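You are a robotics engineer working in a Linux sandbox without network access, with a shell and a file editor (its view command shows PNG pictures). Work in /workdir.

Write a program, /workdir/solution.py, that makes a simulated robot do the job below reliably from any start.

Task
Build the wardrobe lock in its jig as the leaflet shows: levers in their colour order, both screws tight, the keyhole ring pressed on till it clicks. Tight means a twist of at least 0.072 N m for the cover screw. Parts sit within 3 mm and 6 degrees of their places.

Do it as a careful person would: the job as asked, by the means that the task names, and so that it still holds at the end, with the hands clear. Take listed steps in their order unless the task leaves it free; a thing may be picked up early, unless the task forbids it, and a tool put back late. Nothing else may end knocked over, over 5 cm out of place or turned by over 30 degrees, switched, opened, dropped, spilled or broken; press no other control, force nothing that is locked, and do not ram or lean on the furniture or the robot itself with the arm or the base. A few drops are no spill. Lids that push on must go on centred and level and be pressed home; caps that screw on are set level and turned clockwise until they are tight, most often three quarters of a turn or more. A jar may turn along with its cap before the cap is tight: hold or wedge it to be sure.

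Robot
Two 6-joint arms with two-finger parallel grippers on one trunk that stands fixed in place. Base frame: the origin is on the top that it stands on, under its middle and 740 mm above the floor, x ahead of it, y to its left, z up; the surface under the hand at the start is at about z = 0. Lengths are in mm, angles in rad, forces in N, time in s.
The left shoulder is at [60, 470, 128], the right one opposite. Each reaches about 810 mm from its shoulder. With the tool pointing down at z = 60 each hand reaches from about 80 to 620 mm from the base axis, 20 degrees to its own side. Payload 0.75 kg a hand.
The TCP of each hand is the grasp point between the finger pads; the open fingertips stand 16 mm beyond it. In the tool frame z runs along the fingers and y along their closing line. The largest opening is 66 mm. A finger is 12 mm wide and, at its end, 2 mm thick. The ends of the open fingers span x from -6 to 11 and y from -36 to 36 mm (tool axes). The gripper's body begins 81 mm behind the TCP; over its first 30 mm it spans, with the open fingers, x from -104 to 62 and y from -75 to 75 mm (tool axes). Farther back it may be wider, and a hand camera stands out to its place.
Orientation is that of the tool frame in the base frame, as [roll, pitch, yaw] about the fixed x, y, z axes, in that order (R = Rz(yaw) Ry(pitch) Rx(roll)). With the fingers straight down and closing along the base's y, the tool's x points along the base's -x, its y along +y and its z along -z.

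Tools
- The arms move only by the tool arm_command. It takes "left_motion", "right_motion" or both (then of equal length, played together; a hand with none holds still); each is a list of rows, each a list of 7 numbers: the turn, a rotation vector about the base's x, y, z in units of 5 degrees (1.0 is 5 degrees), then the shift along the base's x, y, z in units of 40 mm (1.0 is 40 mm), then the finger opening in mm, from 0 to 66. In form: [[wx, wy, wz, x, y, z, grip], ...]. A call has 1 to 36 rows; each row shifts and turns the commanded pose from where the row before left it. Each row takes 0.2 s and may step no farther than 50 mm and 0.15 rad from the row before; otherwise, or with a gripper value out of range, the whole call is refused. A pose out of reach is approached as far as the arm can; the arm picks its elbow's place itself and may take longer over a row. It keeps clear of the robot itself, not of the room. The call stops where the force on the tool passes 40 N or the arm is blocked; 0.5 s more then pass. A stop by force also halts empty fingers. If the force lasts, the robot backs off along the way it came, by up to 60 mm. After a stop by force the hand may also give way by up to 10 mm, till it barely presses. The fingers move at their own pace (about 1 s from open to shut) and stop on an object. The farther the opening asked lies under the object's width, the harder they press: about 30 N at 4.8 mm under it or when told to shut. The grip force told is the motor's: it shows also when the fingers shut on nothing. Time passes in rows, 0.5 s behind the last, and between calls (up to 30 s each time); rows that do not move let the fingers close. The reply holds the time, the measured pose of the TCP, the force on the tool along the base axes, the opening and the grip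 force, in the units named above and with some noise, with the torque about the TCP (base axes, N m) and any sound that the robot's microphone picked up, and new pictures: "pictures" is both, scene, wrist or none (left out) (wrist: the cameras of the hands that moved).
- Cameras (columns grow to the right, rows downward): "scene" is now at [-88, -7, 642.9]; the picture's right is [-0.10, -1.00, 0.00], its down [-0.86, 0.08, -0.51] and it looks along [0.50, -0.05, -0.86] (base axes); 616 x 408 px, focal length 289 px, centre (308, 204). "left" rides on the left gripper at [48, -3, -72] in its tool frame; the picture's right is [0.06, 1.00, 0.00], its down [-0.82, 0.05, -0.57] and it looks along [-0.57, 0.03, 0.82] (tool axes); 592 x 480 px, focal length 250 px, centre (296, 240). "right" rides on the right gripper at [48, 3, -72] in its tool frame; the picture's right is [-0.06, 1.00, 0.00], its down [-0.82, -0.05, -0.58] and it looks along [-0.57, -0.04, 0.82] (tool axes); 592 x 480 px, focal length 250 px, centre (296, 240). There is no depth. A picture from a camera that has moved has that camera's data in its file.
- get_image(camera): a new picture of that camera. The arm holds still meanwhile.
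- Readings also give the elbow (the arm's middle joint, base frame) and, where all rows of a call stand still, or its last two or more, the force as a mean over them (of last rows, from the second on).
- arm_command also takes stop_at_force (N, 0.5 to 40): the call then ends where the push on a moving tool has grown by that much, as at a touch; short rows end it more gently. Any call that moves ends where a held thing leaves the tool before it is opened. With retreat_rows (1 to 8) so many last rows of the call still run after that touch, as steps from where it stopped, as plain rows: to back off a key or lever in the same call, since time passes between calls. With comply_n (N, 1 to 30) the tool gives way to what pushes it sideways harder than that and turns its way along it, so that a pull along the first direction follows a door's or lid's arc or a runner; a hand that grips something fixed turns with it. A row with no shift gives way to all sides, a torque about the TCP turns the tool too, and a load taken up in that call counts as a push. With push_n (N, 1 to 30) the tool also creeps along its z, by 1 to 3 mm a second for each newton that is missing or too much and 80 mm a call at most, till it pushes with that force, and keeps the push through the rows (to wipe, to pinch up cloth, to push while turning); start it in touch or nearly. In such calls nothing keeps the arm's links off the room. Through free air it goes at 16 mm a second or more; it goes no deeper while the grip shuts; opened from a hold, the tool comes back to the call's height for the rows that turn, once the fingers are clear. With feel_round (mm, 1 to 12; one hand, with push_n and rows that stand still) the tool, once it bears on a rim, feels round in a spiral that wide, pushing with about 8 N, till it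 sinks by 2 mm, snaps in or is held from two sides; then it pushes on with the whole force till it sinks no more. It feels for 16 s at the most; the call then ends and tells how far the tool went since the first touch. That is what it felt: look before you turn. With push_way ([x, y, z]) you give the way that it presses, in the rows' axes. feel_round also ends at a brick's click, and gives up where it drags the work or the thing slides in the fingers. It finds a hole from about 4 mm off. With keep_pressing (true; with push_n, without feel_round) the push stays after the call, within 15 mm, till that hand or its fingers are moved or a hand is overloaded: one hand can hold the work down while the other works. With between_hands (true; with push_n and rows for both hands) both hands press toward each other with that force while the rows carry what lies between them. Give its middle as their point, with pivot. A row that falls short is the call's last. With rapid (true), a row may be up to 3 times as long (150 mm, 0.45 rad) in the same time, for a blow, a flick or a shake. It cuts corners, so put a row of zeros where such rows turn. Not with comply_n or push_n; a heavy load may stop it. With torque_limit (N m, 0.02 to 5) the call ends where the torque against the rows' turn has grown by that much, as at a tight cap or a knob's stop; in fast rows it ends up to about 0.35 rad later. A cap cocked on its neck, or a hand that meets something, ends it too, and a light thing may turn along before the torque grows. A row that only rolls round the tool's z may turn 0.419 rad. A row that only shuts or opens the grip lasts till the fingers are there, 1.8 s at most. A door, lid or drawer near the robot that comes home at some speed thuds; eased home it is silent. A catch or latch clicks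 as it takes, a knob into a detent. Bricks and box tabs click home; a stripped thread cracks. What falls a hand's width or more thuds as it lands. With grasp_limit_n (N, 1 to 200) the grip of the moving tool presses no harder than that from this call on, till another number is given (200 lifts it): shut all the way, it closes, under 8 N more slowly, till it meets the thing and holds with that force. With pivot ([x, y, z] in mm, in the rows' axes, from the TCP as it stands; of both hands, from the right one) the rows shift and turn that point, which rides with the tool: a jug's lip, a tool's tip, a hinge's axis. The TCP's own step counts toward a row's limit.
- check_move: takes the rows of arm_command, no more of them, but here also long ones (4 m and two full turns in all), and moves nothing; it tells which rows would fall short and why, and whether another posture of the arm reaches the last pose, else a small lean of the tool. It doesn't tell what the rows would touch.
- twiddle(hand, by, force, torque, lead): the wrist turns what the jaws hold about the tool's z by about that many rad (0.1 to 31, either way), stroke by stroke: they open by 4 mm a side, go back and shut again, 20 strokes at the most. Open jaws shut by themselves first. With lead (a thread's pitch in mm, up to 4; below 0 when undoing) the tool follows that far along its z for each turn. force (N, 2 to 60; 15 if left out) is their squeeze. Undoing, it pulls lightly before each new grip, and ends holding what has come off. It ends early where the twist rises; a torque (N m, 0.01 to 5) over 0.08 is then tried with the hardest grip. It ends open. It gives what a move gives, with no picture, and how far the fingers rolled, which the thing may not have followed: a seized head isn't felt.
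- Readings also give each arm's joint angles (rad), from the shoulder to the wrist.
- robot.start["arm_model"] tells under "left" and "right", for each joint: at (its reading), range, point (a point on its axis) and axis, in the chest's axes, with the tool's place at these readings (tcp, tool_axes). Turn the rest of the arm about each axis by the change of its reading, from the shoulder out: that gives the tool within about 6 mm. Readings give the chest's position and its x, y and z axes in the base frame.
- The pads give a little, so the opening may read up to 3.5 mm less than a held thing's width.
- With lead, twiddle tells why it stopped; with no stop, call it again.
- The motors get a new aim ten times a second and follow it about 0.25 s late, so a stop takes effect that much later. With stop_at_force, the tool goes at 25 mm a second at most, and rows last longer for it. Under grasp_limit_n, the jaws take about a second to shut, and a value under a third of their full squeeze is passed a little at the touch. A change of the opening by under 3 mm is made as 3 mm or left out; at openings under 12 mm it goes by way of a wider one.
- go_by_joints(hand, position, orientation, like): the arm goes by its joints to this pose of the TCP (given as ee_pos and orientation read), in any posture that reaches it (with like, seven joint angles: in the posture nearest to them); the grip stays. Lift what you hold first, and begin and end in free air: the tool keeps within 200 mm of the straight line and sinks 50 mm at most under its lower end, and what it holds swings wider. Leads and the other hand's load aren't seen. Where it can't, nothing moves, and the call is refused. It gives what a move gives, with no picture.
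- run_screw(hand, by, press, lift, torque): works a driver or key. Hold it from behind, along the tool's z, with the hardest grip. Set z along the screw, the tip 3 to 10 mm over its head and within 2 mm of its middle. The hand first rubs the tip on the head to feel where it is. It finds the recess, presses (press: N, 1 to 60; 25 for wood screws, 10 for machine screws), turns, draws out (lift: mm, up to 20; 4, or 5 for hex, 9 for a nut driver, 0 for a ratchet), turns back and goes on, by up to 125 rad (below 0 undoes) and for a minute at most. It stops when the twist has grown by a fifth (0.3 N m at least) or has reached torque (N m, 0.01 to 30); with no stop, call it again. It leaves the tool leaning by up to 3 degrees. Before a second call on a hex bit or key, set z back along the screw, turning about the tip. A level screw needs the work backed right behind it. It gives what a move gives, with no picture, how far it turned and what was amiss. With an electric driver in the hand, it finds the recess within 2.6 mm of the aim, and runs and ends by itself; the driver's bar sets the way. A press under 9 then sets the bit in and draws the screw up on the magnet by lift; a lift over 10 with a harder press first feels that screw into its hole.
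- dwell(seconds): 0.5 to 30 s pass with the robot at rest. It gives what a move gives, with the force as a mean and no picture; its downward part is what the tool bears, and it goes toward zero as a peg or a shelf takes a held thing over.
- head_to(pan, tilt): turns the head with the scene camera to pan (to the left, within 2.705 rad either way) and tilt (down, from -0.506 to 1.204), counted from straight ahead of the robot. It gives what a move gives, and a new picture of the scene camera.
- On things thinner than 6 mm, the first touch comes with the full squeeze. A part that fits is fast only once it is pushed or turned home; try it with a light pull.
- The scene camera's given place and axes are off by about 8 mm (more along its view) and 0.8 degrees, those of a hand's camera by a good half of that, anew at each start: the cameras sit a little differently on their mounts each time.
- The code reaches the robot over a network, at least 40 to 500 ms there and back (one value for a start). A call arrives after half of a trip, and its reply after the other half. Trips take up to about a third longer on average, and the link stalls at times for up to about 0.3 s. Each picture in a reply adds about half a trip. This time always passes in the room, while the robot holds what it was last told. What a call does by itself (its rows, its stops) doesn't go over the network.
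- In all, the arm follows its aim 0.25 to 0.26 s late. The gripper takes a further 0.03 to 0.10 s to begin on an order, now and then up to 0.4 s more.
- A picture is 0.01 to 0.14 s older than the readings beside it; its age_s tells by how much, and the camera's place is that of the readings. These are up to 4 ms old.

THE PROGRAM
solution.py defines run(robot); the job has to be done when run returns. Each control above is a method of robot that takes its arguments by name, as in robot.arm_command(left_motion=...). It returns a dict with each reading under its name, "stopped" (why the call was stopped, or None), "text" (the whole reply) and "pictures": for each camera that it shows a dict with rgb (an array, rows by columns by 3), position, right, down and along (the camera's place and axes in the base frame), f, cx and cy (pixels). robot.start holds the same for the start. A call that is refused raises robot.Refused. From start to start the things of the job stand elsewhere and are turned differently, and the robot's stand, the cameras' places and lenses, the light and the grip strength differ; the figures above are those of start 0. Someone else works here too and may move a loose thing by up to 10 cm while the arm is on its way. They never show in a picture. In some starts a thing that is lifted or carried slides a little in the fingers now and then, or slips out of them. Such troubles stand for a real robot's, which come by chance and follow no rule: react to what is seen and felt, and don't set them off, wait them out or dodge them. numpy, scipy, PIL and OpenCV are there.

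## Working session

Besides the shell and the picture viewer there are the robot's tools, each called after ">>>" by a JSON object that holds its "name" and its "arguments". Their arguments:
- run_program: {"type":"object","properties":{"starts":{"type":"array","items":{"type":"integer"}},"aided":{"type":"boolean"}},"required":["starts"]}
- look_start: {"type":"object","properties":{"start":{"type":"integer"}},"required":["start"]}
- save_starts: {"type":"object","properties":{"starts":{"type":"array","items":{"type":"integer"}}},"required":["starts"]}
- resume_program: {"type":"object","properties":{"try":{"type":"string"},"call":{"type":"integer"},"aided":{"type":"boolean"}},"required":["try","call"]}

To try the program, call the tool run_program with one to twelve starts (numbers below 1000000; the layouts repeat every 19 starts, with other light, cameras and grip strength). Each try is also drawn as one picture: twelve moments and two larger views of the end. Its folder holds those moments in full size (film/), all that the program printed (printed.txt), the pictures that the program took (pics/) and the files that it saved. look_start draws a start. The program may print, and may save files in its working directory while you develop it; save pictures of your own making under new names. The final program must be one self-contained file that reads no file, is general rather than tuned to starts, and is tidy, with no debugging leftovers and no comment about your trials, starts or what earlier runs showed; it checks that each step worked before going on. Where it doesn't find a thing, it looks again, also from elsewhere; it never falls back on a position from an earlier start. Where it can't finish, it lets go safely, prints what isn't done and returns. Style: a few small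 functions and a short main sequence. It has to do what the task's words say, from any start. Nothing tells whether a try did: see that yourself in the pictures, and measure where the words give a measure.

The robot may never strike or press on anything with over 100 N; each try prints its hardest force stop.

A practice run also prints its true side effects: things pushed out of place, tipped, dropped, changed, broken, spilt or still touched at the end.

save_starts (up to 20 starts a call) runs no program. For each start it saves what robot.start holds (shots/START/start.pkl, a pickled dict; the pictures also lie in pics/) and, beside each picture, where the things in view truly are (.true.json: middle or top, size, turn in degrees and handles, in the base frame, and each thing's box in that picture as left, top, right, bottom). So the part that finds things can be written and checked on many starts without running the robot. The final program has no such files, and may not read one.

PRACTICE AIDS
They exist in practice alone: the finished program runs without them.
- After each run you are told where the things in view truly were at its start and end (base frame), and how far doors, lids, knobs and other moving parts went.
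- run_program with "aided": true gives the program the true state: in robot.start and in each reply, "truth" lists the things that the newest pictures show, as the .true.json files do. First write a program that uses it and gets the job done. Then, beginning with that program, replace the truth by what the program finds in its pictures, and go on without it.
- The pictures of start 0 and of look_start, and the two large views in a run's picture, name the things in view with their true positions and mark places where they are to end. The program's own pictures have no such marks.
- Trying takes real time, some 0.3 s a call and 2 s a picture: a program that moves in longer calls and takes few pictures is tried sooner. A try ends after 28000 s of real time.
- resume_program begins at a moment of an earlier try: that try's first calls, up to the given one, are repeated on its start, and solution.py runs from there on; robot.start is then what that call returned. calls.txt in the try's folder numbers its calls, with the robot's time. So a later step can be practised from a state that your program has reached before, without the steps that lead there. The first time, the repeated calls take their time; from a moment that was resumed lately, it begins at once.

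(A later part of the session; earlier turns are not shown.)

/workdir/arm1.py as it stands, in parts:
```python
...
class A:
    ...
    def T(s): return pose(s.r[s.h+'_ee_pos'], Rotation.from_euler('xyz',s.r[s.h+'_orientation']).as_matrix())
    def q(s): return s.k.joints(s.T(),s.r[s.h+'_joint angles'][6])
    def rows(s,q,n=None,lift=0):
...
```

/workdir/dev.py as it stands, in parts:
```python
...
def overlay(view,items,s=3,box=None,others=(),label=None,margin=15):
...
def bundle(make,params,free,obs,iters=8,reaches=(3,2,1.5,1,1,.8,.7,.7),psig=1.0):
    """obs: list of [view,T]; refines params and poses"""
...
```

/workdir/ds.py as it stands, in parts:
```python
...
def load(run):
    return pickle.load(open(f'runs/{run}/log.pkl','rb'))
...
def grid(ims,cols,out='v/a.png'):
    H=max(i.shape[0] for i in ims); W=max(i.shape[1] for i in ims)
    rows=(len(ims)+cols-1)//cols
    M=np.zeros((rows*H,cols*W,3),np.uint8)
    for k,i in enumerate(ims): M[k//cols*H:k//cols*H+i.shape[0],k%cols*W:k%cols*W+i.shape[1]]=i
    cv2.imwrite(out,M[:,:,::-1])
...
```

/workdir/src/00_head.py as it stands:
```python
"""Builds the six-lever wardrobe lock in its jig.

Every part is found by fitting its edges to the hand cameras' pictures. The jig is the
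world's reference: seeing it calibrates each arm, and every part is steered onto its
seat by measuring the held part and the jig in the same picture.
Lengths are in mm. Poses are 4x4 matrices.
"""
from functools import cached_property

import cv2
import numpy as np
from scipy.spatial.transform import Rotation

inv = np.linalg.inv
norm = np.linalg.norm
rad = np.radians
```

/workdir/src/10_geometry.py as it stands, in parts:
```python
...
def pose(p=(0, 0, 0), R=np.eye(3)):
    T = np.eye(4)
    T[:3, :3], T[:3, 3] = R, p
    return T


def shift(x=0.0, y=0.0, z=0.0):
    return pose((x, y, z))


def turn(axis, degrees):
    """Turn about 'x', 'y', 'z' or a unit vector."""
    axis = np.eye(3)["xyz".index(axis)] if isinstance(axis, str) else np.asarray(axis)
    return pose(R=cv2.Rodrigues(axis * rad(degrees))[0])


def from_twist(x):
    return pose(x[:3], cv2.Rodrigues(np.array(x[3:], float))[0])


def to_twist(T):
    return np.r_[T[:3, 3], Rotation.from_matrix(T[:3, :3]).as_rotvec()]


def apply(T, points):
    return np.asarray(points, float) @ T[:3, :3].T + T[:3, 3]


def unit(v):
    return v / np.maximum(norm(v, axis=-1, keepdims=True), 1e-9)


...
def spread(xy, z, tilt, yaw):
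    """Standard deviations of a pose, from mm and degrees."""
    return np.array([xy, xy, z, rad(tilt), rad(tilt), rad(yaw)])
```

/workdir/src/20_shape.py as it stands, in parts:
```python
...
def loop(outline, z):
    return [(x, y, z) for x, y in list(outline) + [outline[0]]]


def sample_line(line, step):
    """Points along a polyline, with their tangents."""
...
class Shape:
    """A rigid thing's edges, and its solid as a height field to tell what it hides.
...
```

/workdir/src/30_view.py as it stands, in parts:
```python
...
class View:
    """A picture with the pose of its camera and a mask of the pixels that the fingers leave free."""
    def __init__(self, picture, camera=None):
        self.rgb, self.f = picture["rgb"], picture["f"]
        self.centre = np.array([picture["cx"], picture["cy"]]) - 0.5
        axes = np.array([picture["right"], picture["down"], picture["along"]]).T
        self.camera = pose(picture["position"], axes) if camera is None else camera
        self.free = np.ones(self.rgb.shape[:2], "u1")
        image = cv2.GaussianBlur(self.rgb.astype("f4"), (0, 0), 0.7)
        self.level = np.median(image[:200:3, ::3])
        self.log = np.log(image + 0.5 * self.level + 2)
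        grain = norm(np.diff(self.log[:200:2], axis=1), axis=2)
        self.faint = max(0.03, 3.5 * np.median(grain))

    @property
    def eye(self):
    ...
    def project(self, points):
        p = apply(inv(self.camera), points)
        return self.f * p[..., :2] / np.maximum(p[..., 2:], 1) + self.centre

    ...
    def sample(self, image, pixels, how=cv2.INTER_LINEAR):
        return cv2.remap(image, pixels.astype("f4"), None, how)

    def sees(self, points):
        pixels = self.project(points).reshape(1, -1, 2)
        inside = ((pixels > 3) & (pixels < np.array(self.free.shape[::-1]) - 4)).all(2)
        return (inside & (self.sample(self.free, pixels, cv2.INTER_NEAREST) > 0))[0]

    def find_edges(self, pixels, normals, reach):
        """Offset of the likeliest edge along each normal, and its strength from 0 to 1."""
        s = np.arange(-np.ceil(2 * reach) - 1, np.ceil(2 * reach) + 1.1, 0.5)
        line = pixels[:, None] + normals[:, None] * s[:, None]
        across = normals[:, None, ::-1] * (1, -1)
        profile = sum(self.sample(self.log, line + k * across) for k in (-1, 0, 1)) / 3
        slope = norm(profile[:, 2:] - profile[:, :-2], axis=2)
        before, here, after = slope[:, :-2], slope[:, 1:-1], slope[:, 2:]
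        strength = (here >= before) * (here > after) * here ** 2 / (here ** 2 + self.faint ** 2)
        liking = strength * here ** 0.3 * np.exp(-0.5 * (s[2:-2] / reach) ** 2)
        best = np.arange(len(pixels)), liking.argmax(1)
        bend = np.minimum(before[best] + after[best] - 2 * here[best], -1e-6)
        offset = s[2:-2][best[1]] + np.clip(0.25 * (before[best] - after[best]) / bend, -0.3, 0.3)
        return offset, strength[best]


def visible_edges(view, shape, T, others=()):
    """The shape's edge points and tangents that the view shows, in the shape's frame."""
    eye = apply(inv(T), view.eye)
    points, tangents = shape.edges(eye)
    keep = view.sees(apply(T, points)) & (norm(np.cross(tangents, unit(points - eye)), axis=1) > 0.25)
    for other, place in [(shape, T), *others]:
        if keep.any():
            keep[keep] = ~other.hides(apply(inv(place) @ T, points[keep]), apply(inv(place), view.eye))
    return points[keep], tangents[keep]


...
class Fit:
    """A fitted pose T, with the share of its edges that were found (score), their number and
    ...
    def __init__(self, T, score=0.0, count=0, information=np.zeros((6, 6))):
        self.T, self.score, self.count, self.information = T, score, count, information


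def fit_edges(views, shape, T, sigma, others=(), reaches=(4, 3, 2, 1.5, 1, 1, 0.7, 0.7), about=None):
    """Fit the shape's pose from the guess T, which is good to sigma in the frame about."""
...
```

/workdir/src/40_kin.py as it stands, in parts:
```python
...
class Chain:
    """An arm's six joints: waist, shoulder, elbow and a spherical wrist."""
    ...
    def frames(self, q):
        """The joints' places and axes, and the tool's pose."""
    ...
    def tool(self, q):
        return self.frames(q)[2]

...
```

```bash
cd /workdir && cat > src/25_parts.py <<'E'


# ---------------------------------------------------------------- the parts
# The lock's frame has its origin under the middle of the case and x toward the levers' pivot.

PIVOT, KEY, GUIDE, BOSSES = (32, 10), (0, -16.5), (-31, -6.3), [(-41, -18), (41, -18)]
FLOOR, RIM = 3.0, 21.0


def pin(x, y, r, tip, z0, z1, taper=3.0):
    return x, y, 0, [(r, z0), (r, z1 - taper), (tip, z1)]


def uprights(outline, z0, z1):
    return [[(x, y, z0), (x, y, z1)] for x, y in outline]


def jig_shape():
    pins = [(35, 32.5), (-35, 32.5), (35, -32.5), (-35, -32.5), (-54.9, -13.7), (54.9, -11.8)]
    mark = [(-86.5, 9.7), (-66.1, 0.5), (-66.1, 18.9)]
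    return Shape([(-10.5, 0, box(-87.5, 87.5, -50, 50))], [pin(x, y, 3.55, 2.1, 0, 10, 6.7) for x, y in pins],
                 [loop(mark, 0), loop(arc(-75.5, -40.2, 7.5), 1), loop(arc(75.5, 40.2, 7.5), 1)], 2.5, False)


def case_shape():
    inner = [(-49, 26), (49, 26), (49, -26), (-49, -26), (-49, -0.3)]
    wall = ([(-52, -0.3)] + arc(-48.7, -25.7, 3.3, 180, 270) + arc(48.7, -25.7, 3.3, -90, 0)
            + arc(48.7, 25.7, 3.3, 0, 90) + arc(-48.7, 25.7, 3.3, 90, 180)
            + [(-52, 20.6), (-49, 20.6)] + inner)
    posts = [pin(*PIVOT, 2.9, 2.1, FLOOR, 29), pin(*KEY, 2.9, 2.1, FLOOR, 17.5), pin(*GUIDE, 2.4, 1.5, FLOOR, 17.5)]
    bosses = [(x, y, 2.1, [(5.1, FLOOR), (5.1, RIM)]) for x, y in BOSSES]
    lines = [loop(box(-52, 52, -29, 29, 3.3), 0.6), [(x, y, FLOOR) for x, y in inner]]
    return Shape([(0, RIM, wall)], posts + bosses, lines, 2, False)


def bolt_shape():
    plate = [(-26.8, -10), (6.5, -10), (6.5, -5), (15.8, -5), (15.8, -10), (55, -10), (55, 10), (-26.8, 10)]
    head, stump = box(-55, -26.8, -9.8, 9.8), box(-0.4, 2.7, -0.5, 2.5)
    return Shape([(0, 2, plate, box(38, 47.7, -3.15, 3.15)), (0, 15.7, head), (2, 17, stump)],
                 lines=uprights(head, 0, 15.7) + uprights(stump, 2, 17))


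def lever_shape(belly):
    """A lever with its origin in the pivot hole. Its belly and its gate go with its colour."""
    gate = belly - 15.6
    outline = (arc(0, 0, 9, -85, 85) + [(-21.6, 11)] + arc(-52, 8, 3, 90, 180) + arc(-52, -8, 3, 180, 270)
               + [(-45, -11), (-37, -belly), (-27, -belly), (-17.5, -10.2)])
    window = [(-46.7, -3.75), (-36.8, -3.75), (-36.8, gate - 1), (-32.8, gate - 1), (-32.8, -5), (-25.9, -5),
              (-25.9, 6.3), (-32.8, 6.3), (-32.8, gate + 1), (-36.8, gate + 1), (-36.8, 4.65), (-46.7, 4.65)]
    return Shape([(0, 2, outline, window, arc(0, 0, 3.3))], (), [[(-20.9, -10, 2), (-20.9, 10, 2)]], 1.2, False)


def cover_shape():
    holes = [arc(*PIVOT, 3.3), arc(*KEY, 6.25)] + [arc(x, y, 2.5) for x, y in BOSSES]
    return Shape([(0, 2, box(-52, 52, -29, 29, 3.4), *holes)], feet=False)


JIG, CASE, BOLT, COVER = jig_shape(), case_shape(), bolt_shape(), cover_shape()
E
cat > t.py <<'E'
exec(open('dev.py').read())
J,L=load('007_start9')
ims=[]
for r in L:
    if r.get('tag')=='jig' and len(ims)<8 and r['h']=='right':
        ims.append(r['pictures']['right']['rgb'])
grid(ims[:6],3)
E
python t.py
```

```text
(no output)
```

View /workdir/v/a.png

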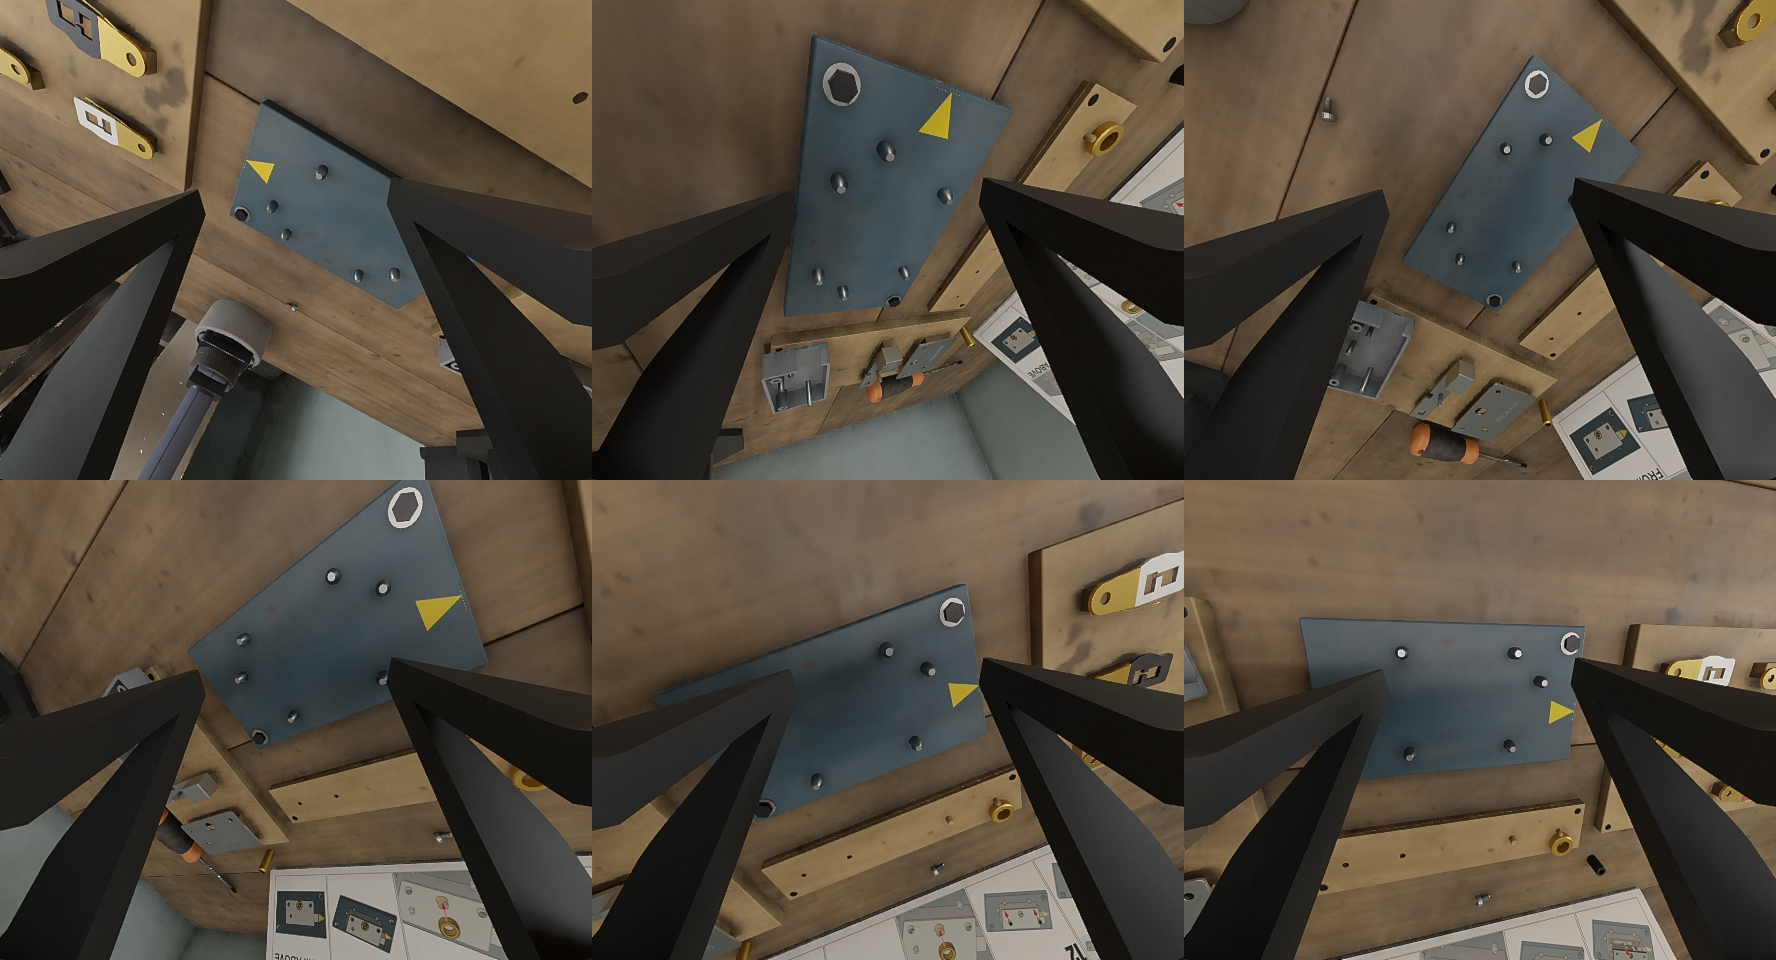

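```bash
cd /workdir && ls src && cat > src/32_search.py <<'E'


def search_edges(view, shape, guesses, offsets, others=(), slack=1.5, keep=3):
    """The poses, among the guesses shifted by the offsets, whose edges match the picture best."""
    field, found = view.edge_field(slack), []
    moves = offsets @ view.camera[:3, :3]
    for T in guesses:
        points, tangents = visible_edges(view, shape, T, others, cropped=False)
        thin = slice(None, None, len(points) // 120 + 1)
        seen = inv(view.camera) @ T
        p, t = apply(seen, points[thin]), tangents[thin] @ seen[:3, :3].T
        if len(p) < 6 or p[:, 2].min() < 20:
            continue
        way = t[:, :2] - p[:, :2] / p[:, 2:] * t[:, 2:]
        layer = np.round(np.arctan2(way[:, 0], -way[:, 1]) * 8 / np.pi).astype(int) % 8
        p = (p + moves[:, None]).astype("f4")
        pixels = (view.f * p[..., :2] / p[..., 2:] + view.centre + 0.5).astype(int)
        u, v = (pixels[..., k].clip(0, field.shape[2 - k] - 1) for k in (0, 1))
        score = field[layer, v, u].mean(1)
        for _ in range(keep):
            best = score.argmax()
            found.append((score[best], pose(offsets[best]) @ T))
            score[norm(offsets - offsets[best], axis=1) < 2 * slack * p[0, 0, 2] / view.f + 1] = -1
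    return [T for _, T in sorted(found, key=lambda hit: -hit[0])[:keep]]


def lattice(span, step, heights=(0,)):
    """Offsets within a level disc, at each of the heights."""
    line = np.arange(-(span // step), span // step + 0.5) * step
    grid = np.stack(np.meshgrid(line, line, heights), -1).reshape(-1, 3)
    return grid[norm(grid[:, :2], axis=1) <= span + step / 2]


def locate(view, shape, guesses, span, sigma, others=(), heights=(0,), keep=3):
    """Search round the guesses, then fit the best matches. Returns the best fit."""
    per_pixel = apply(inv(view.camera), guesses[0][:3, 3])[2] / view.f
    step = max(1.5 * per_pixel, span / 25)
    slack = min(4, max(1.5, round(step / max(per_pixel, 0.1))))
    matches = search_edges(view, shape, guesses, lattice(span, step, heights), others, slack, keep)
    reaches = (slack + 1, slack, 2, 1.5, 1, 1, 0.7, 0.7)
    fits = [fit_edges([view], shape, T, sigma, others, reaches) for T in matches]
    return max(fits, key=lambda fit: fit.merit, default=Fit(guesses[0]))
E
python - <<'E'
import re
s=open('/workdir/src/30_view.py').read()
s=s.replace('''        self.faint = max(0.03, 3.5 * np.median(grain))
''','''        self.faint = max(0.03, 3.5 * np.median(grain))
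        self.fields = {}
''')
s=s.replace('''    def find_edges(self, pixels, normals, reach):''','''    def edge_field(self, slack):
        """For eight directions: how sure it is that such an edge passes near each pixel."""
        if slack not in self.fields:
            dx, dy = (cv2.Sobel(self.log, cv2.CV_32F, 1 - k, k) / 8 for k in (0, 1))
            xx, yy, xy = (dx * dx).sum(2), (dy * dy).sum(2), (dx * dy).sum(2)
            power, way = xx + yy, 0.5 * np.arctan2(2 * xy, xx - yy)
            ridge = power > 0.4 * cv2.dilate(power, np.ones((3, 3)))
            strength = ridge * power / (power + (1.5 * self.faint) ** 2)
            near = cv2.getStructuringElement(cv2.MORPH_ELLIPSE, (2 * int(slack) + 1,) * 2)
            layers = []
            for k in range(8):
                layer = cv2.dilate(strength * np.cos(way - k * np.pi / 8).astype("f4") ** 8, near)
                layer = cv2.GaussianBlur(layer, (0, 0), 0.5 * slack)
                layer -= 0.5 * cv2.blur(layer, (25, 25))
                layer[self.free == 0] = layer[:, [0, -1]] = layer[[0, -1]] = 0.2
                layers.append(layer)
            self.fields[slack] = np.array(layers)
        return self.fields[slack]

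    def find_edges(self, pixels, normals, reach):''')
s=s.replace('''def visible_edges(view, shape, T, others=()):''','''def visible_edges(view, shape, T, others=(), cropped=True):''')
s=s.replace('''    keep = view.sees(apply(T, points)) & (norm(np.cross(tangents, unit(points - eye)), axis=1) > 0.25)
''','''    keep = norm(np.cross(tangents, unit(points - eye)), axis=1) > 0.25
    if cropped:
        keep &= view.sees(apply(T, points))
''')
s=s.replace('''        self.T, self.score, self.count, self.information = T, score, count, information
''','''        self.T, self.score, self.count, self.information = T, score, count, information
        self.merit = score * count / (count + 10)
''')
open('/workdir/src/30_view.py','w').write(s)
E
cat > src/35_fingers.py <<'E'


# ---------------------------------------------------------------- the fingers

# Sections through a finger in the tool's frame: z, x from, x to, y from, y to (y from its pad).
FINGER = np.array([(16, -1.16, 8.65, 0, 1.69), (-30, -18.1, 17.9, 4.77, 21.8),
                   (-46, -25, 27.5, 6.4, 25), (-60, -31, 24, 8, 24)])


def finger_corners(width):
    """Corners of the sections, by finger and section."""
    corners = np.array([[(x, y + width / 2, z) for x in (x0, x1) for y in (y0, y1)] for z, x0, x1, y0, y1 in FINGER])
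    return np.array([corners, corners * (1, -1, 1)])


def finger_outline(width):
    """Points and tangents of the fingers' outline, as a shape gives them."""
    lines = []
    for tip, root in finger_corners(width)[:, :2]:
        lines += [[tip[0] + (tip[0] - root[0]) * k for k in (-0.04, -1.3)], [root[3], tip[3] + (root[3] - tip[3]) * 0.04]]
    ends = [sample_line(tip[[2, 0]] + (tip[[0, 2]] - tip[[2, 0]]) * 0.15, 0.9) for tip in finger_corners(width)[:, 0]]
    return (np.vstack(part) for part in zip(*[sample_line(line, 2) for line in lines], *ends))


def find_mount(picture, mount, width):
    """Correct the camera's pose in the tool's frame by the fingers' outline in its picture."""
    view = View(picture, mount)
    points, tangents = finger_outline(width)
    grey = np.log(cv2.GaussianBlur(view.rgb.astype("f4").mean(2), (0, 0), 1.5) + 0.3 * view.level)
    dx, dy = cv2.Sobel(grey, cv2.CV_32F, 1, 0), cv2.Sobel(grey, cv2.CV_32F, 0, 1)
    pixels = view.project(points)
    normals = unit(view.project(points + tangents) - pixels)[:, ::-1] * (1, -1)
    middles = view.project(finger_corners(width)[:, :2].mean((1, 2)))[(points[:, 1] < 0).astype(int)]
    normals *= np.sign(((pixels - middles) * normals).sum(1))[:, None]
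    moves = lattice(14, 1, np.arange(-14, 15))
    pixels = view.project(points[::2] + moves[:, None])
    brighter = view.sample(dx, pixels) * normals[::2, 0] + view.sample(dy, pixels) * normals[::2, 1]
    T = pose(moves[np.tanh(brighter).mean(1).argmax()])
    outline = SimpleNamespace(edges=lambda eye: (points, tangents), hides=lambda p, eye: np.zeros(len(p), bool))
    fit = fit_edges([view], outline, T, spread(4, 4, 0.4, 0.4), reaches=(4, 3, 2, 2, 1.5, 1, 1, 0.8, 0.8))
    return inv(fit.T) @ mount, fit.score


def mask_fingers(view, tool, width):
    for finger in apply(tool, finger_corners(width)):
        for piece in zip(finger, finger[1:]):
            cv2.fillConvexPoly(view.free, cv2.convexHull(np.int32(view.project(np.vstack(piece)).round())), 0)
    view.free = cv2.erode(view.free, np.ones((7, 7)))
E
sed -i 's/^from functools import cached_property/from functools import cached_property\nfrom types import SimpleNamespace/' src/00_head.py
cat >> dev.py <<'E'
def toolT(r,h): return pose(r[h+'_ee_pos'],Rotation.from_euler('xyz',r[h+'_orientation']).as_matrix())
def nominal(r,h): return inv(toolT(r,h))@View(r['pictures'][h]).camera
def HV(r,mount,h=None,tool=None):
    h=h or r['h']; tool=toolT(r,h) if tool is None else tool
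    v=View(r['pictures'][h],tool@mount); mask_fingers(v,tool,r[h+'_width']); return v
E
cat > t.py <<'E'
exec(open('dev.py').read())
out={}
for s in (3,9,11):
    J,L=load(f'007_start{s}')
    for h in ('right','left'):
        R=[r for r in L if r.get('tag')=='jig' and r['h']==h]
        t=time.time()
        ms=[find_mount(r['pictures'][h],nominal(r,h),r[h+'_width']) for r in R[:8]]
        X=np.array([to_twist(ms[0][0]@inv(m)) for m,_ in ms]); X[:,3:]*=57.3
        print(s,h,time.time()-t,np.array([x for _,x in ms]),'\n sd',X.std(0), 'd',ms[0][0][:3,3]-nominal(R[0],h)[:3,3])
        mount=ms[np.argmax([x for _,x in ms])][0]
        T0=shift(J[0],J[1],10.5)@turn('z',-90); fits=[]
        t=time.time()
        for r in R:
            v=HV(r,mount); f=locate(v,JIG,[T0@turn('z',a) for a in (-3,0,3)],25,spread(8,8,3,3),heights=(-10,0,10))
            fits.append((r,f))
        print(time.time()-t,np.array([f.score for r,f in fits]))
        out[s,h]=(mount,T0,[(r['q'],r[h+'_joint angles'],toolT(r,h),f.T,f.score,f.information,r['qc'],L.index(r) if 0 else [id(x) for x in L].index(id(r))) for r,f in fits])
pickle.dump(out,open('v/jigfits.pkl','wb'))
E
python t.py
```

```text
00_head.py
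10_geometry.py
20_shape.py
25_parts.py
30_view.py
40_kin.py
3 right 0.8886227607727051 [0.94 0.94 0.96 0.96 0.93 0.94 0.94 0.97] 
 sd [0.02 0.06 0.09 0.04 0.03 0.05] d [ 2.49 -0.27 -6.23]
5.805901527404785 [0.75 0.72 0.81 0.73 0.79 0.78 0.73 0.77 0.77 0.76 0.8  0.65 0.68 0.79 0.73 0.74 0.75 0.76 0.72 0.79 0.8  0.72]
3 left 0.8193869590759277 [0.92 0.96 0.94 0.97 0.96 0.97 0.96 0.97] 
 sd [0.01 0.03 0.1  0.05 0.03 0.03] d [-5.42 -1.21  9.01]
6.448009729385376 [0.81 0.8  0.75 0.78 0.76 0.8  0.84 0.71 0.77 0.61 0.74 0.77 0.67 0.78 0.78 0.71 0.76 0.74 0.75 0.79 0.73 0.76]
9 right 0.8506276607513428 [0.95 0.93 0.95 0.96 0.92 0.93 0.97 0.96] 
 sd [0.01 0.03 0.03 0.03 0.02 0.02] d [-4.54 -0.19  6.87]
6.250160455703735 [0.78 0.73 0.83 0.77 0.8  0.76 0.77 0.84 0.83 0.83 0.8  0.57 0.67 0.81 0.81 0.76 0.79 0.76 0.77 0.82 0.85 0.73]
9 left 0.7786636352539062 [0.94 0.94 0.94 0.95 0.96 0.96 0.95 0.95] 
 sd [0.02 0.03 0.08 0.05 0.03 0.03] d [-6.17 -1.86  7.96]
6.341028928756714 [0.78 0.75 0.72 0.77 0.76 0.75 0.83 0.73 0.76 0.59 0.74 0.76 0.75 0.77 0.77 0.67 0.74 0.67 0.75 0.75 0.77 0.73]
11 right 0.8779251575469971 [0.93 0.95 0.93 0.94 0.96 0.96 0.95 0.91] 
 sd [0.03 0.04 0.09 0.03 0.02 0.04] d [ 0.57 -0.7  -2.48]
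5.588006973266602 [0.74 0.8  0.83 0.79 0.76 0.79 0.79 0.77 0.79 0.81 0.82 0.81 0.82 0.54 0.82 0.87 0.82 0.82 0.79 0.82 0.8  0.85]
11 left 0.8213720321655273 [0.94 0.95 0.97 0.97 0.96 0.96 0.96 0.96] 
 sd [0.   0.02 0.03 0.02 0.01 0.01] d [-6.21 -1.42 -0.45]
5.900747060775757 [0.39 0.45 0.43 0.83 0.48 0.46 0.47 0.47 0.51 0.48 0.79 0.45 0.32 0.52 0.4  0.79 0.77 0.35 0.36 0.33 0.66 0.39]
```

```bash
cd /workdir && cat > t.py <<'E'
exec(open('dev.py').read())
out=pickle.load(open('v/jigfits.pkl','rb'))
for k,(mount,T0,F) in out.items():
    X=np.array([to_twist(inv(T0)@f[3]) for f in F if f[4]>.6]); X[:,3:]*=57.3
    print(k,len(X),X.mean(0),X.std(0))
J,L=load('007_start11'); mount,T0,F=out[11,'left']
o=[]
for f in F[:6]:
    v=HV(L[f[-1]],mount); im=overlay(v,[(JIG,f[3])],1,(0,0,592,480)); im[v.free==0]//=2; 
    for u,w in v.project(apply(T0,JIG.points)): cv2.circle(im,(int(u),int(w)),1,(0,255,0),-1)
    o.append(im)
grid(o,3)
E
python t.py
```

```text
(3, 'right') 22 [11.12 -1.22  6.31 -1.58  0.46 -3.64] [3.41 3.77 2.38 0.71 0.71 0.31]
(3, 'left') 22 [ 7.68  0.01  5.33 -0.45  0.59 -1.64] [2.16 2.31 1.3  0.61 0.44 0.28]
(9, 'right') 21 [10.24  5.94  7.78  1.34 -0.56  1.01] [3.15 2.13 2.63 0.49 0.42 0.28]
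(9, 'left') 21 [ 0.1   4.24  2.56 -1.51  1.31  2.69] [3.38 2.24 2.27 0.42 0.5  0.33]
(11, 'right') 21 [ 8.68  4.83  4.23  2.98 -0.98  4.03] [5.38 2.89 4.36 0.95 0.52 0.45]
(11, 'left') 5 [24.56 -4.65  5.69 -0.24 -4.81  3.98] [2.83 6.79 5.71 0.84 0.32 0.57]
```

View /workdir/v/a.png

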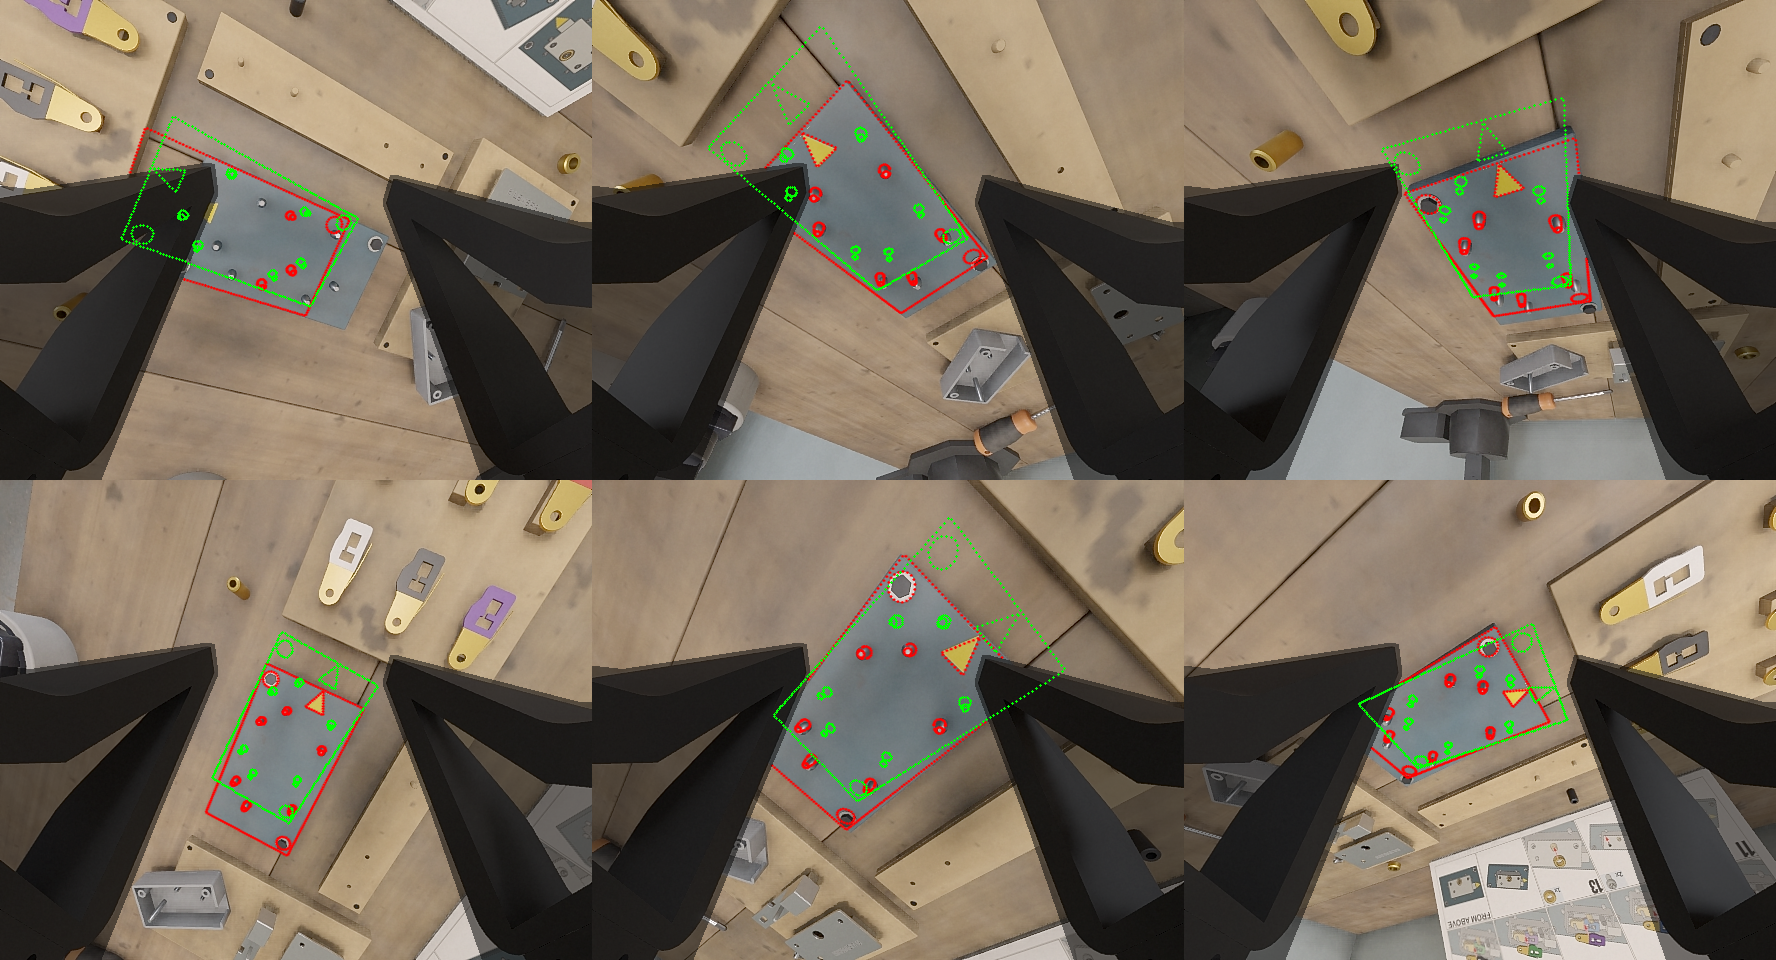

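```bash
cd /workdir && cat > t.py <<'E'
exec(open('dev.py').read())
out=pickle.load(open('v/jigfits.pkl','rb'))
obs=[]
for (s,h),(mount,T0,F) in out.items():
    J,L=load(f'007_start{s}')
    good=[f for f in F if f[4]>.7]
    Tm=T0@from_twist(np.median([to_twist(inv(T0)@f[3]) for f in good],0))
    for i,f in enumerate(F):
        v=HV(L[f[-1]],mount)
        if f[4]<.7:
            g=locate(v,JIG,[Tm@turn('x',a)@turn('y',b) for a in (-2,0,2) for b in (-2,0,2)],15,spread(8,8,3,3),heights=(-8,0,8))
            F[i]=f=(*f[:3],g.T,g.score,g.information,*f[6:])
        if f[4]>.68 and i%2==0: obs.append([v,f[3]])
    print(s,h,np.array([f[4] for f in F]))
pickle.dump(out,open('v/jigfits.pkl','wb'))
def mk(p):
    pins=[(p['a'],p['b']),(-p['a'],p['b']),(p['a'],-p['b']),(-p['a'],-p['b']),(p['c'],p['d']),(p['e'],p['f'])]
    mark=[(p['m0'],p['m1']),(p['m2'],p['m1']-p['m3']),(p['m2'],p['m1']+p['m3'])]
    return Shape([(-10.5,p['top'],box(p['x0'],p['x1'],p['y0'],p['y1']))],[pin(x,y,p['r'],p['t'],0,p['h'],p['h']-p['k']) for x,y in pins],[loop(mark,p['mz']),loop(arc(p['w0'],p['w1'],p['wr']),p['wz']),loop(arc(p['w2'],p['w3'],p['wr']),p['wz'])],2.5,False)
P=dict(a=35,b=32.5,c=-54.9,d=-13.7,e=54.9,f=-11.8,m0=-86.5,m1=9.7,m2=-66.1,m3=9.2,mz=0,top=0,x0=-87.5,x1=87.5,y0=-50,y1=50,r=3.55,t=2.1,h=10,k=3.3,w0=-75.5,w1=-40.2,w2=75.5,w3=40.2,wr=7.5,wz=1)
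P=bundle(mk,P,[k for k in P if k not in('a',)],obs,iters=6,reaches=(2,1.5,1,1,.8,.8),psig=1)
E
python t.py
```

```text
3 right [0.75 0.72 0.81 0.73 0.79 0.78 0.73 0.77 0.77 0.76 0.8  0.65 0.68 0.79 0.73 0.74 0.75 0.76 0.72 0.79 0.8  0.72]
3 left [0.81 0.8  0.75 0.78 0.76 0.8  0.84 0.71 0.77 0.61 0.74 0.77 0.77 0.78 0.78 0.71 0.76 0.74 0.75 0.79 0.73 0.76]
9 right [0.78 0.73 0.83 0.77 0.8  0.76 0.77 0.84 0.83 0.83 0.8  0.68 0.72 0.81 0.81 0.76 0.79 0.76 0.77 0.82 0.85 0.73]
9 left [0.78 0.75 0.72 0.77 0.76 0.75 0.83 0.73 0.76 0.59 0.74 0.76 0.75 0.77 0.77 0.67 0.74 0.68 0.75 0.75 0.77 0.73]
11 right [0.74 0.8  0.83 0.79 0.76 0.79 0.79 0.77 0.79 0.81 0.82 0.81 0.82 0.77 0.82 0.87 0.82 0.82 0.79 0.82 0.8  0.85]
11 left [0.81 0.83 0.52 0.83 0.77 0.8  0.8  0.81 0.83 0.76 0.79 0.75 0.83 0.79 0.81 0.79 0.77 0.75 0.69 0.69 0.79 0.7 ]
scores [0.79 0.84 0.84 0.78 0.81 0.84 0.75 0.76 0.78 0.77 0.82 0.84 0.79 0.81 0.86 0.76 0.78 0.83 0.84 0.78 0.8  0.78 0.82 0.87 0.84 0.81 0.87 0.85 0.77 0.83 0.82
 0.82 0.87 0.83 0.76 0.8  0.84 0.78 0.79 0.79 0.82 0.77 0.79 0.79 0.78 0.86 0.82 0.83 0.85 0.83 0.83 0.87 0.84 0.8  0.84 0.84 0.82 0.83 0.86 0.86 0.84 0.84
 0.82 0.79 0.85]
b=32.40(0.03), c=-54.84(0.05), d=-13.53(0.04), e=54.85(0.06), f=-11.75(0.05), m0=-86.42(0.14), m1=9.66(0.04), m2=-65.79(0.06), m3=9.23(0.06), mz=0.25(0.09), top=-0.83(0.07), x0=-87.40(0.06), x1=87.14(0.07), y0=-49.90(0.04), y1=49.85(0.04), r=3.72(0.02), t=2.07(0.02), h=9.36(0.07), k=1.34(0.29), w0=-75.83(0.06), w1=-38.93(0.06), w2=75.91(0.08), w3=38.93(0.07), wr=7.50(0.03), wz=0.88(0.10)
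```

```bash
cd /workdir && python - <<'E'
s=open('src/25_parts.py').read()
a=s.index('def jig_shape'); b=s.index('def case_shape')
s=s[:a]+'''def jig_shape():
    pins = [(35, 32.4), (-35, 32.4), (35, -32.4), (-35, -32.4), (-54.85, -13.55), (54.85, -11.75)]
    mark = [(-86.4, 9.66), (-65.8, 0.43), (-65.8, 18.9)]
    return Shape([(-10.5, -0.8, box(-87.3, 87.3, -49.9, 49.9))], [pin(x, y, 3.7, 2.1, 0, 9.4, 8) for x, y in pins],
                 [loop(mark, 0.25), loop(arc(-75.9, -38.9, 7.5), 0.9), loop(arc(75.9, 38.9, 7.5), 0.9)], 2.5, False)


'''+s[b:]
open('src/25_parts.py','w').write(s)
E
cat > t.py <<'E'
exec(open('dev.py').read())
out=pickle.load(open('v/jigfits.pkl','rb'))
D={}
for (s,h),(mount,T0,F) in out.items():
    J,L=load(f'007_start{s}'); st=pickle.load(open(f'shots/{s}/start.pkl','rb')); k=Chain(st,h); D[s,h]=[k,mount,T0,[]]
    for f in F:
        r=L[f[-1]]; v=HV(r,mount); g=fit_edges([v],JIG,f[3],spread(8,8,3,3),reaches=(2,1.5,1,1,.7,.7))
        if g.score>.68: D[s,h][3].append(dict(q=f[0],tool=f[2],T=g.T,I=g.information,qc=f[6],qp=L[f[-1]-1]['q'],n=g.count,force=r[h+'_contact_force']))
pickle.dump({k:(v[1:],v[0].__dict__) for k,v in D.items()},open('v/kin.pkl','wb'))
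E
python t.py; cat > t2.py <<'E'
exec(open('dev.py').read())
from scipy.optimize import least_squares
D=pickle.load(open('v/kin.pkl','rb'))
def grav(k,q):
    P,A,T=k.frames(q)
    ms=[((P[1]+P[2])/2,.9,1),((P[2]+P[3])/2,.8,2),(T[:3,3]-T[:3,2]*120+T[:3,0]*10,.9,5)]
    return np.array([sum(m*9.81e-3*np.cross(c-P[j],[0,0,-1])@A[j] for c,m,n in ms if j<=n) for j in range(6)])
def run(use):
  print('==',use)
  for (s,h),((mount,T0,O),kd) in D.items():
    k=Chain.__new__(Chain); k.__dict__=kd
    G=[grav(k,o['q']) for o in O]
    sig=dict(off=[.03]*6,sag=[.01]*6,play=[.005]*6,base=[3,3,3,.01,.01,.01],mnt=[1,1,1,.01,.01,.01],jig=[10,10,.5,.001,.001,.001],gain=[.01]*6)
    S=np.concatenate([sig[u] for u in use])
    def res(x,raw=False):
        p={u:np.zeros(6) for u in sig}; p.update({u:(x*S)[6*i:6*i+6] for i,u in enumerate(use)}); R=[]
        for o,g in zip(O,G):
            q=o['q']+p['off']+p['sag']*g+p['play']*np.sign(o['q']-o['qp'])+p['gain']*(o['q']-[1,.5,1.2,0,1.4,0])
            tool=shift(*k.shoulder)@from_twist(p['base'])@shift(*-k.shoulder)@k.tool(q)@shift(0,0,16)@from_twist(p['mnt'])@shift(0,0,-16)
            e=to_twist(inv(T0@from_twist(p['jig']))@tool@inv(o['tool'])@o['T'])
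            R.append(e if raw else e/[.3,.3,.3,.003,.003,.002])
        return np.array(R) if raw else np.r_[np.ravel(R),x]
    r=least_squares(res,np.zeros(len(S)),loss='soft_l1'); R=res(r.x,True); R[:,3:]*=57.3
    print(s,h,'rms',np.sqrt((R**2).mean(0)),*['\n     '+u+str((r.x*S)[6*i:6*i+6]*(1e3 if u in('off','sag','play','gain') else np.array([1,1,1,1e3,1e3,1e3]))) for i,u in enumerate(use)] if len(sys.argv)>1 else [])
for use in ([sys.argv[1].split(',')] if len(sys.argv)>1 else [['jig','off'],['jig','off','mnt'],['jig','off','sag','mnt'],['jig','off','play','mnt'],['jig','off','sag','play','mnt','base','gain']]): run(use)
E
python t2.py
```

```text
== ['jig', 'off']
3 right rms [1.9  2.2  0.83 0.62 0.32 0.08]
3 left rms [1.85 2.16 0.96 0.5  0.21 0.09]
9 right rms [1.88 2.11 0.8  0.52 0.35 0.07]
9 left rms [1.6  2.07 0.97 0.51 0.28 0.12]
11 right rms [2.23 2.01 1.   0.67 0.46 0.09]
11 left rms [1.76 1.89 0.9  0.58 0.31 0.14]
== ['jig', 'off', 'mnt']
3 right rms [0.55 0.59 0.56 0.44 0.27 0.1 ]
3 left rms [0.85 0.85 0.87 0.4  0.24 0.09]
9 right rms [0.48 0.49 0.52 0.33 0.27 0.08]
9 left rms [0.85 0.86 0.89 0.36 0.26 0.09]
11 right rms [1.41 0.74 1.12 0.63 0.46 0.1 ]
11 left rms [0.66 0.8  0.71 0.37 0.28 0.15]
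== ['jig', 'off', 'sag', 'mnt']
3 right rms [0.53 0.56 0.6  0.41 0.26 0.1 ]
3 left rms [0.79 0.86 0.93 0.38 0.23 0.09]
9 right rms [0.47 0.44 0.47 0.31 0.25 0.08]
9 left rms [0.81 0.9  0.92 0.33 0.25 0.09]
11 right rms [1.3  0.94 0.96 0.57 0.47 0.08]
11 left rms [0.66 0.78 0.6  0.29 0.29 0.16]
== ['jig', 'off', 'play', 'mnt']
3 right rms [0.35 0.61 0.54 0.42 0.28 0.1 ]
3 left rms [0.81 0.8  0.85 0.41 0.23 0.09]
9 right rms [0.37 0.47 0.43 0.31 0.28 0.09]
9 left rms [0.82 0.75 0.92 0.37 0.25 0.1 ]
11 right rms [1.25 0.79 1.06 0.61 0.47 0.1 ]
11 left rms [0.67 0.75 0.65 0.36 0.28 0.15]
== ['jig', 'off', 'sag', 'play', 'mnt', 'base', 'gain']
3 right rms [0.24 0.38 0.42 0.34 0.26 0.13]
3 left rms [0.25 0.29 0.3  0.39 0.25 0.13]
9 right rms [0.28 0.2  0.39 0.24 0.25 0.12]
9 left rms [0.28 0.26 0.29 0.34 0.26 0.12]
11 right rms [0.47 0.44 0.84 0.47 0.44 0.19]
11 left rms [0.28 0.49 0.41 0.3  0.27 0.18]
```

```bash
cd /workdir && python t2.py jig,off,sag,play,mnt,base,gain | head -60; python t2.py jig,off,mnt,base | grep rms;  python t2.py jig,off,mnt,gain | grep rms; python - <<'E'
import pickle,numpy as np
np.set_printoptions(precision=3,suppress=True,linewidth=160)
D=pickle.load(open('/workdir/v/kin.pkl','rb'))
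for k,((m,T0,O),kd) in D.items():
    sd=np.array([np.sqrt(np.diag(np.linalg.inv(o['I']))) for o in O]); sd[:,3:]*=57.3
    print(k,np.median(sd,0),kd)
E
```

```text
== ['jig', 'off', 'sag', 'play', 'mnt', 'base', 'gain']
3 right rms [0.24 0.38 0.42 0.34 0.26 0.13] 
     jig[10.48  3.36  0.07 -0.07 -0.04  0.02] 
     off[ 10.54   4.11   2.67 -27.35 -15.38 -49.94] 
     sag[  0.    -1.13   2.24   4.08   5.32 -10.88] 
     play[-0.13 -0.28 -0.35  0.2  -0.67  0.07] 
     mnt[-2.5  -0.15 -0.73 -2.98  6.63 -3.01] 
     base[-0.29  0.67 -3.87 -8.21 -1.98  1.11] 
     gain[-18.8   -5.58 -13.31   2.33   2.31  -0.74]
3 left rms [0.25 0.29 0.3  0.39 0.25 0.13] 
     jig[ 8.65  2.03  0.06 -0.01  0.11  0.01] 
     off[  6.77  35.2   14.08  -5.92 -30.79  30.75] 
     sag[ 0.   -5.58  2.38 -2.21 -1.11 -2.72] 
     play[ 0.23 -0.02 -0.31  0.17 -0.45 -0.07] 
     mnt[-1.8   0.17 -1.17  0.71  2.49 -2.44] 
     base[-0.18  0.6  -3.62  2.28  4.5  -0.74] 
     gain[-25.19  -5.96 -29.78  -4.07 -13.49  -0.99]
9 right rms [0.28 0.2  0.39 0.24 0.25 0.12] 
     jig[ 8.66  6.    0.05 -0.1  -0.02  0.05] 
     off[-12.45   3.47  -7.7   36.05 -13.57  -4.81] 
     sag[-0.    0.32  3.35  2.47  4.07 -5.3 ] 
     play[ 0.09 -0.04 -0.68  0.35 -1.21  0.15] 
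     mnt[-2.56 -0.32  0.05 -2.26  7.02 -0.58] 
     base[-0.47  0.6  -2.03 -6.03 -7.26 -1.29] 
     gain[-16.87  -7.13  -6.18   2.28   6.07  -0.49]
9 left rms [0.28 0.26 0.29 0.34 0.26 0.12] 
     jig[ 7.92  6.12  0.07  0.02  0.14 -0.  ] 
     off[ 13.13  22.76  14.65 -24.88 -32.37 -33.33] 
     sag[-0.   -4.07 -1.91 -0.45  3.77 -4.19] 
     play[ 0.03  0.01 -0.08  0.28 -0.12  0.49] 
     mnt[-1.97  0.14 -0.52  2.23  4.77  2.57] 
     base[-0.48  0.57 -4.77  0.89 13.67 -1.35] 
     gain[-24.43 -12.49 -30.38  -4.06 -12.61  -1.13]
11 right rms [0.47 0.44 0.84 0.47 0.44 0.19] 
     jig[ 6.69 -0.82  0.05  0.02 -0.01  0.02] 
     off[-13.69   0.2    2.02  58.54  -0.37  50.95] 
     sag[-0.   -2.4   1.08  0.49  4.67 -2.17] 
     play[ 0.34 -0.34 -1.12 -0.06 -1.59 -1.18] 
     mnt[-1.87  0.25  0.31 -0.75  1.    3.03] 
     base[  0.07   0.51  -2.5  -15.76   9.74  -1.41] 
     gain[-28.35 -12.21 -18.95  -4.88  -5.44  -0.48]
11 left rms [0.28 0.49 0.41 0.3  0.27 0.18] 
     jig[ 6.36 -7.81  0.04  0.05  0.03  0.06] 
     off[ 18.78  26.58 -14.07 -59.65  60.99 -58.15] 
     sag[ 0.   -3.35  3.64  7.87  8.01 -7.05] 
     play[-0.04 -0.27  0.01 -0.13  0.53  2.5 ] 
     mnt[-1.62  0.11  0.56 -0.71  3.82  3.11] 
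     base[ 0.56  0.49 -1.46  4.92 13.18 -1.81] 
     gain[-26.13  -5.44 -17.85  -2.47  -3.61  -2.28]
3 right rms [0.54 0.62 0.56 0.4  0.28 0.1 ] 
3 left rms [0.82 0.87 0.86 0.4  0.24 0.08] 
9 right rms [0.48 0.49 0.51 0.31 0.27 0.09] 
9 left rms [0.79 0.89 0.87 0.35 0.25 0.09] 
11 right rms [1.62 0.82 0.99 0.5  0.46 0.09] 
11 left rms [0.72 0.83 0.63 0.31 0.27 0.13] 
3 right rms [0.23 0.36 0.44 0.41 0.26 0.14] 
3 left rms [0.23 0.3  0.6  0.38 0.26 0.15] 
9 right rms [0.25 0.22 0.5  0.29 0.25 0.12] 
9 left rms [0.28 0.29 0.54 0.34 0.27 0.13] 
11 right rms [0.49 0.39 0.99 0.53 0.43 0.17] 
11 left rms [0.28 0.49 0.54 0.31 0.29 0.2 ] 
(3, 'right') [0.104 0.089 0.223 0.27  0.184 0.08 ] {'shoulder': array([  60. , -470. ,  128.1]), 'sense': np.float64(1.0), 'upper': np.float64(305.89032348212646), 'fore': np.float64(300.0376643023339), 'hand': np.float64(199.82006906214409), 'crank': np.float64(0.195822575442373)}
(3, 'left') [0.09  0.078 0.17  0.216 0.158 0.077] {'shoulder': array([ 60. , 470. , 128.1]), 'sense': np.float64(-1.0), 'upper': np.float64(305.87706680952726), 'fore': np.float64(299.9570802631603), 'hand': np.float64(199.71775083852717), 'crank': np.float64(0.1959887492106801)}
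(9, 'right') [0.103 0.079 0.186 0.234 0.166 0.072] {'shoulder': array([  60.2, -470.2,  128.1]), 'sense': np.float64(1.0), 'upper': np.float64(305.912356729832), 'fore': np.float64(299.95916388735316), 'hand': np.float64(199.70673498908334), 'crank': np.float64(0.19580107791771564)}
(9, 'left') [0.091 0.079 0.19  0.229 0.165 0.071] {'shoulder': array([ 60.2, 469.8, 128.1]), 'sense': np.float64(-1.0), 'upper': np.float64(305.856600386521), 'fore': np.float64(300.0254822510915), 'hand': np.float64(199.7234588124289), 'crank': np.float64(0.19599651799649814)}
(11, 'right') [0.145 0.113 0.35  0.333 0.229 0.095] {'shoulder': array([  60.1, -469.9,  127.9]), 'sense': np.float64(1.0), 'upper': np.float64(305.8686973196178), 'fore': np.float64(299.9633477610223), 'hand': np.float64(199.72005407569867), 'crank': np.float64(0.19591768140128385)}
(11, 'left') [0.112 0.092 0.228 0.256 0.164 0.084] {'shoulder': array([ 60.1, 470.1, 127.9]), 'sense': np.float64(-1.0), 'upper': np.float64(305.86763477033656), 'fore': np.float64(300.0620102578799), 'hand': np.float64(199.7182765797862), 'crank': np.float64(0.19583671055344512)}
```

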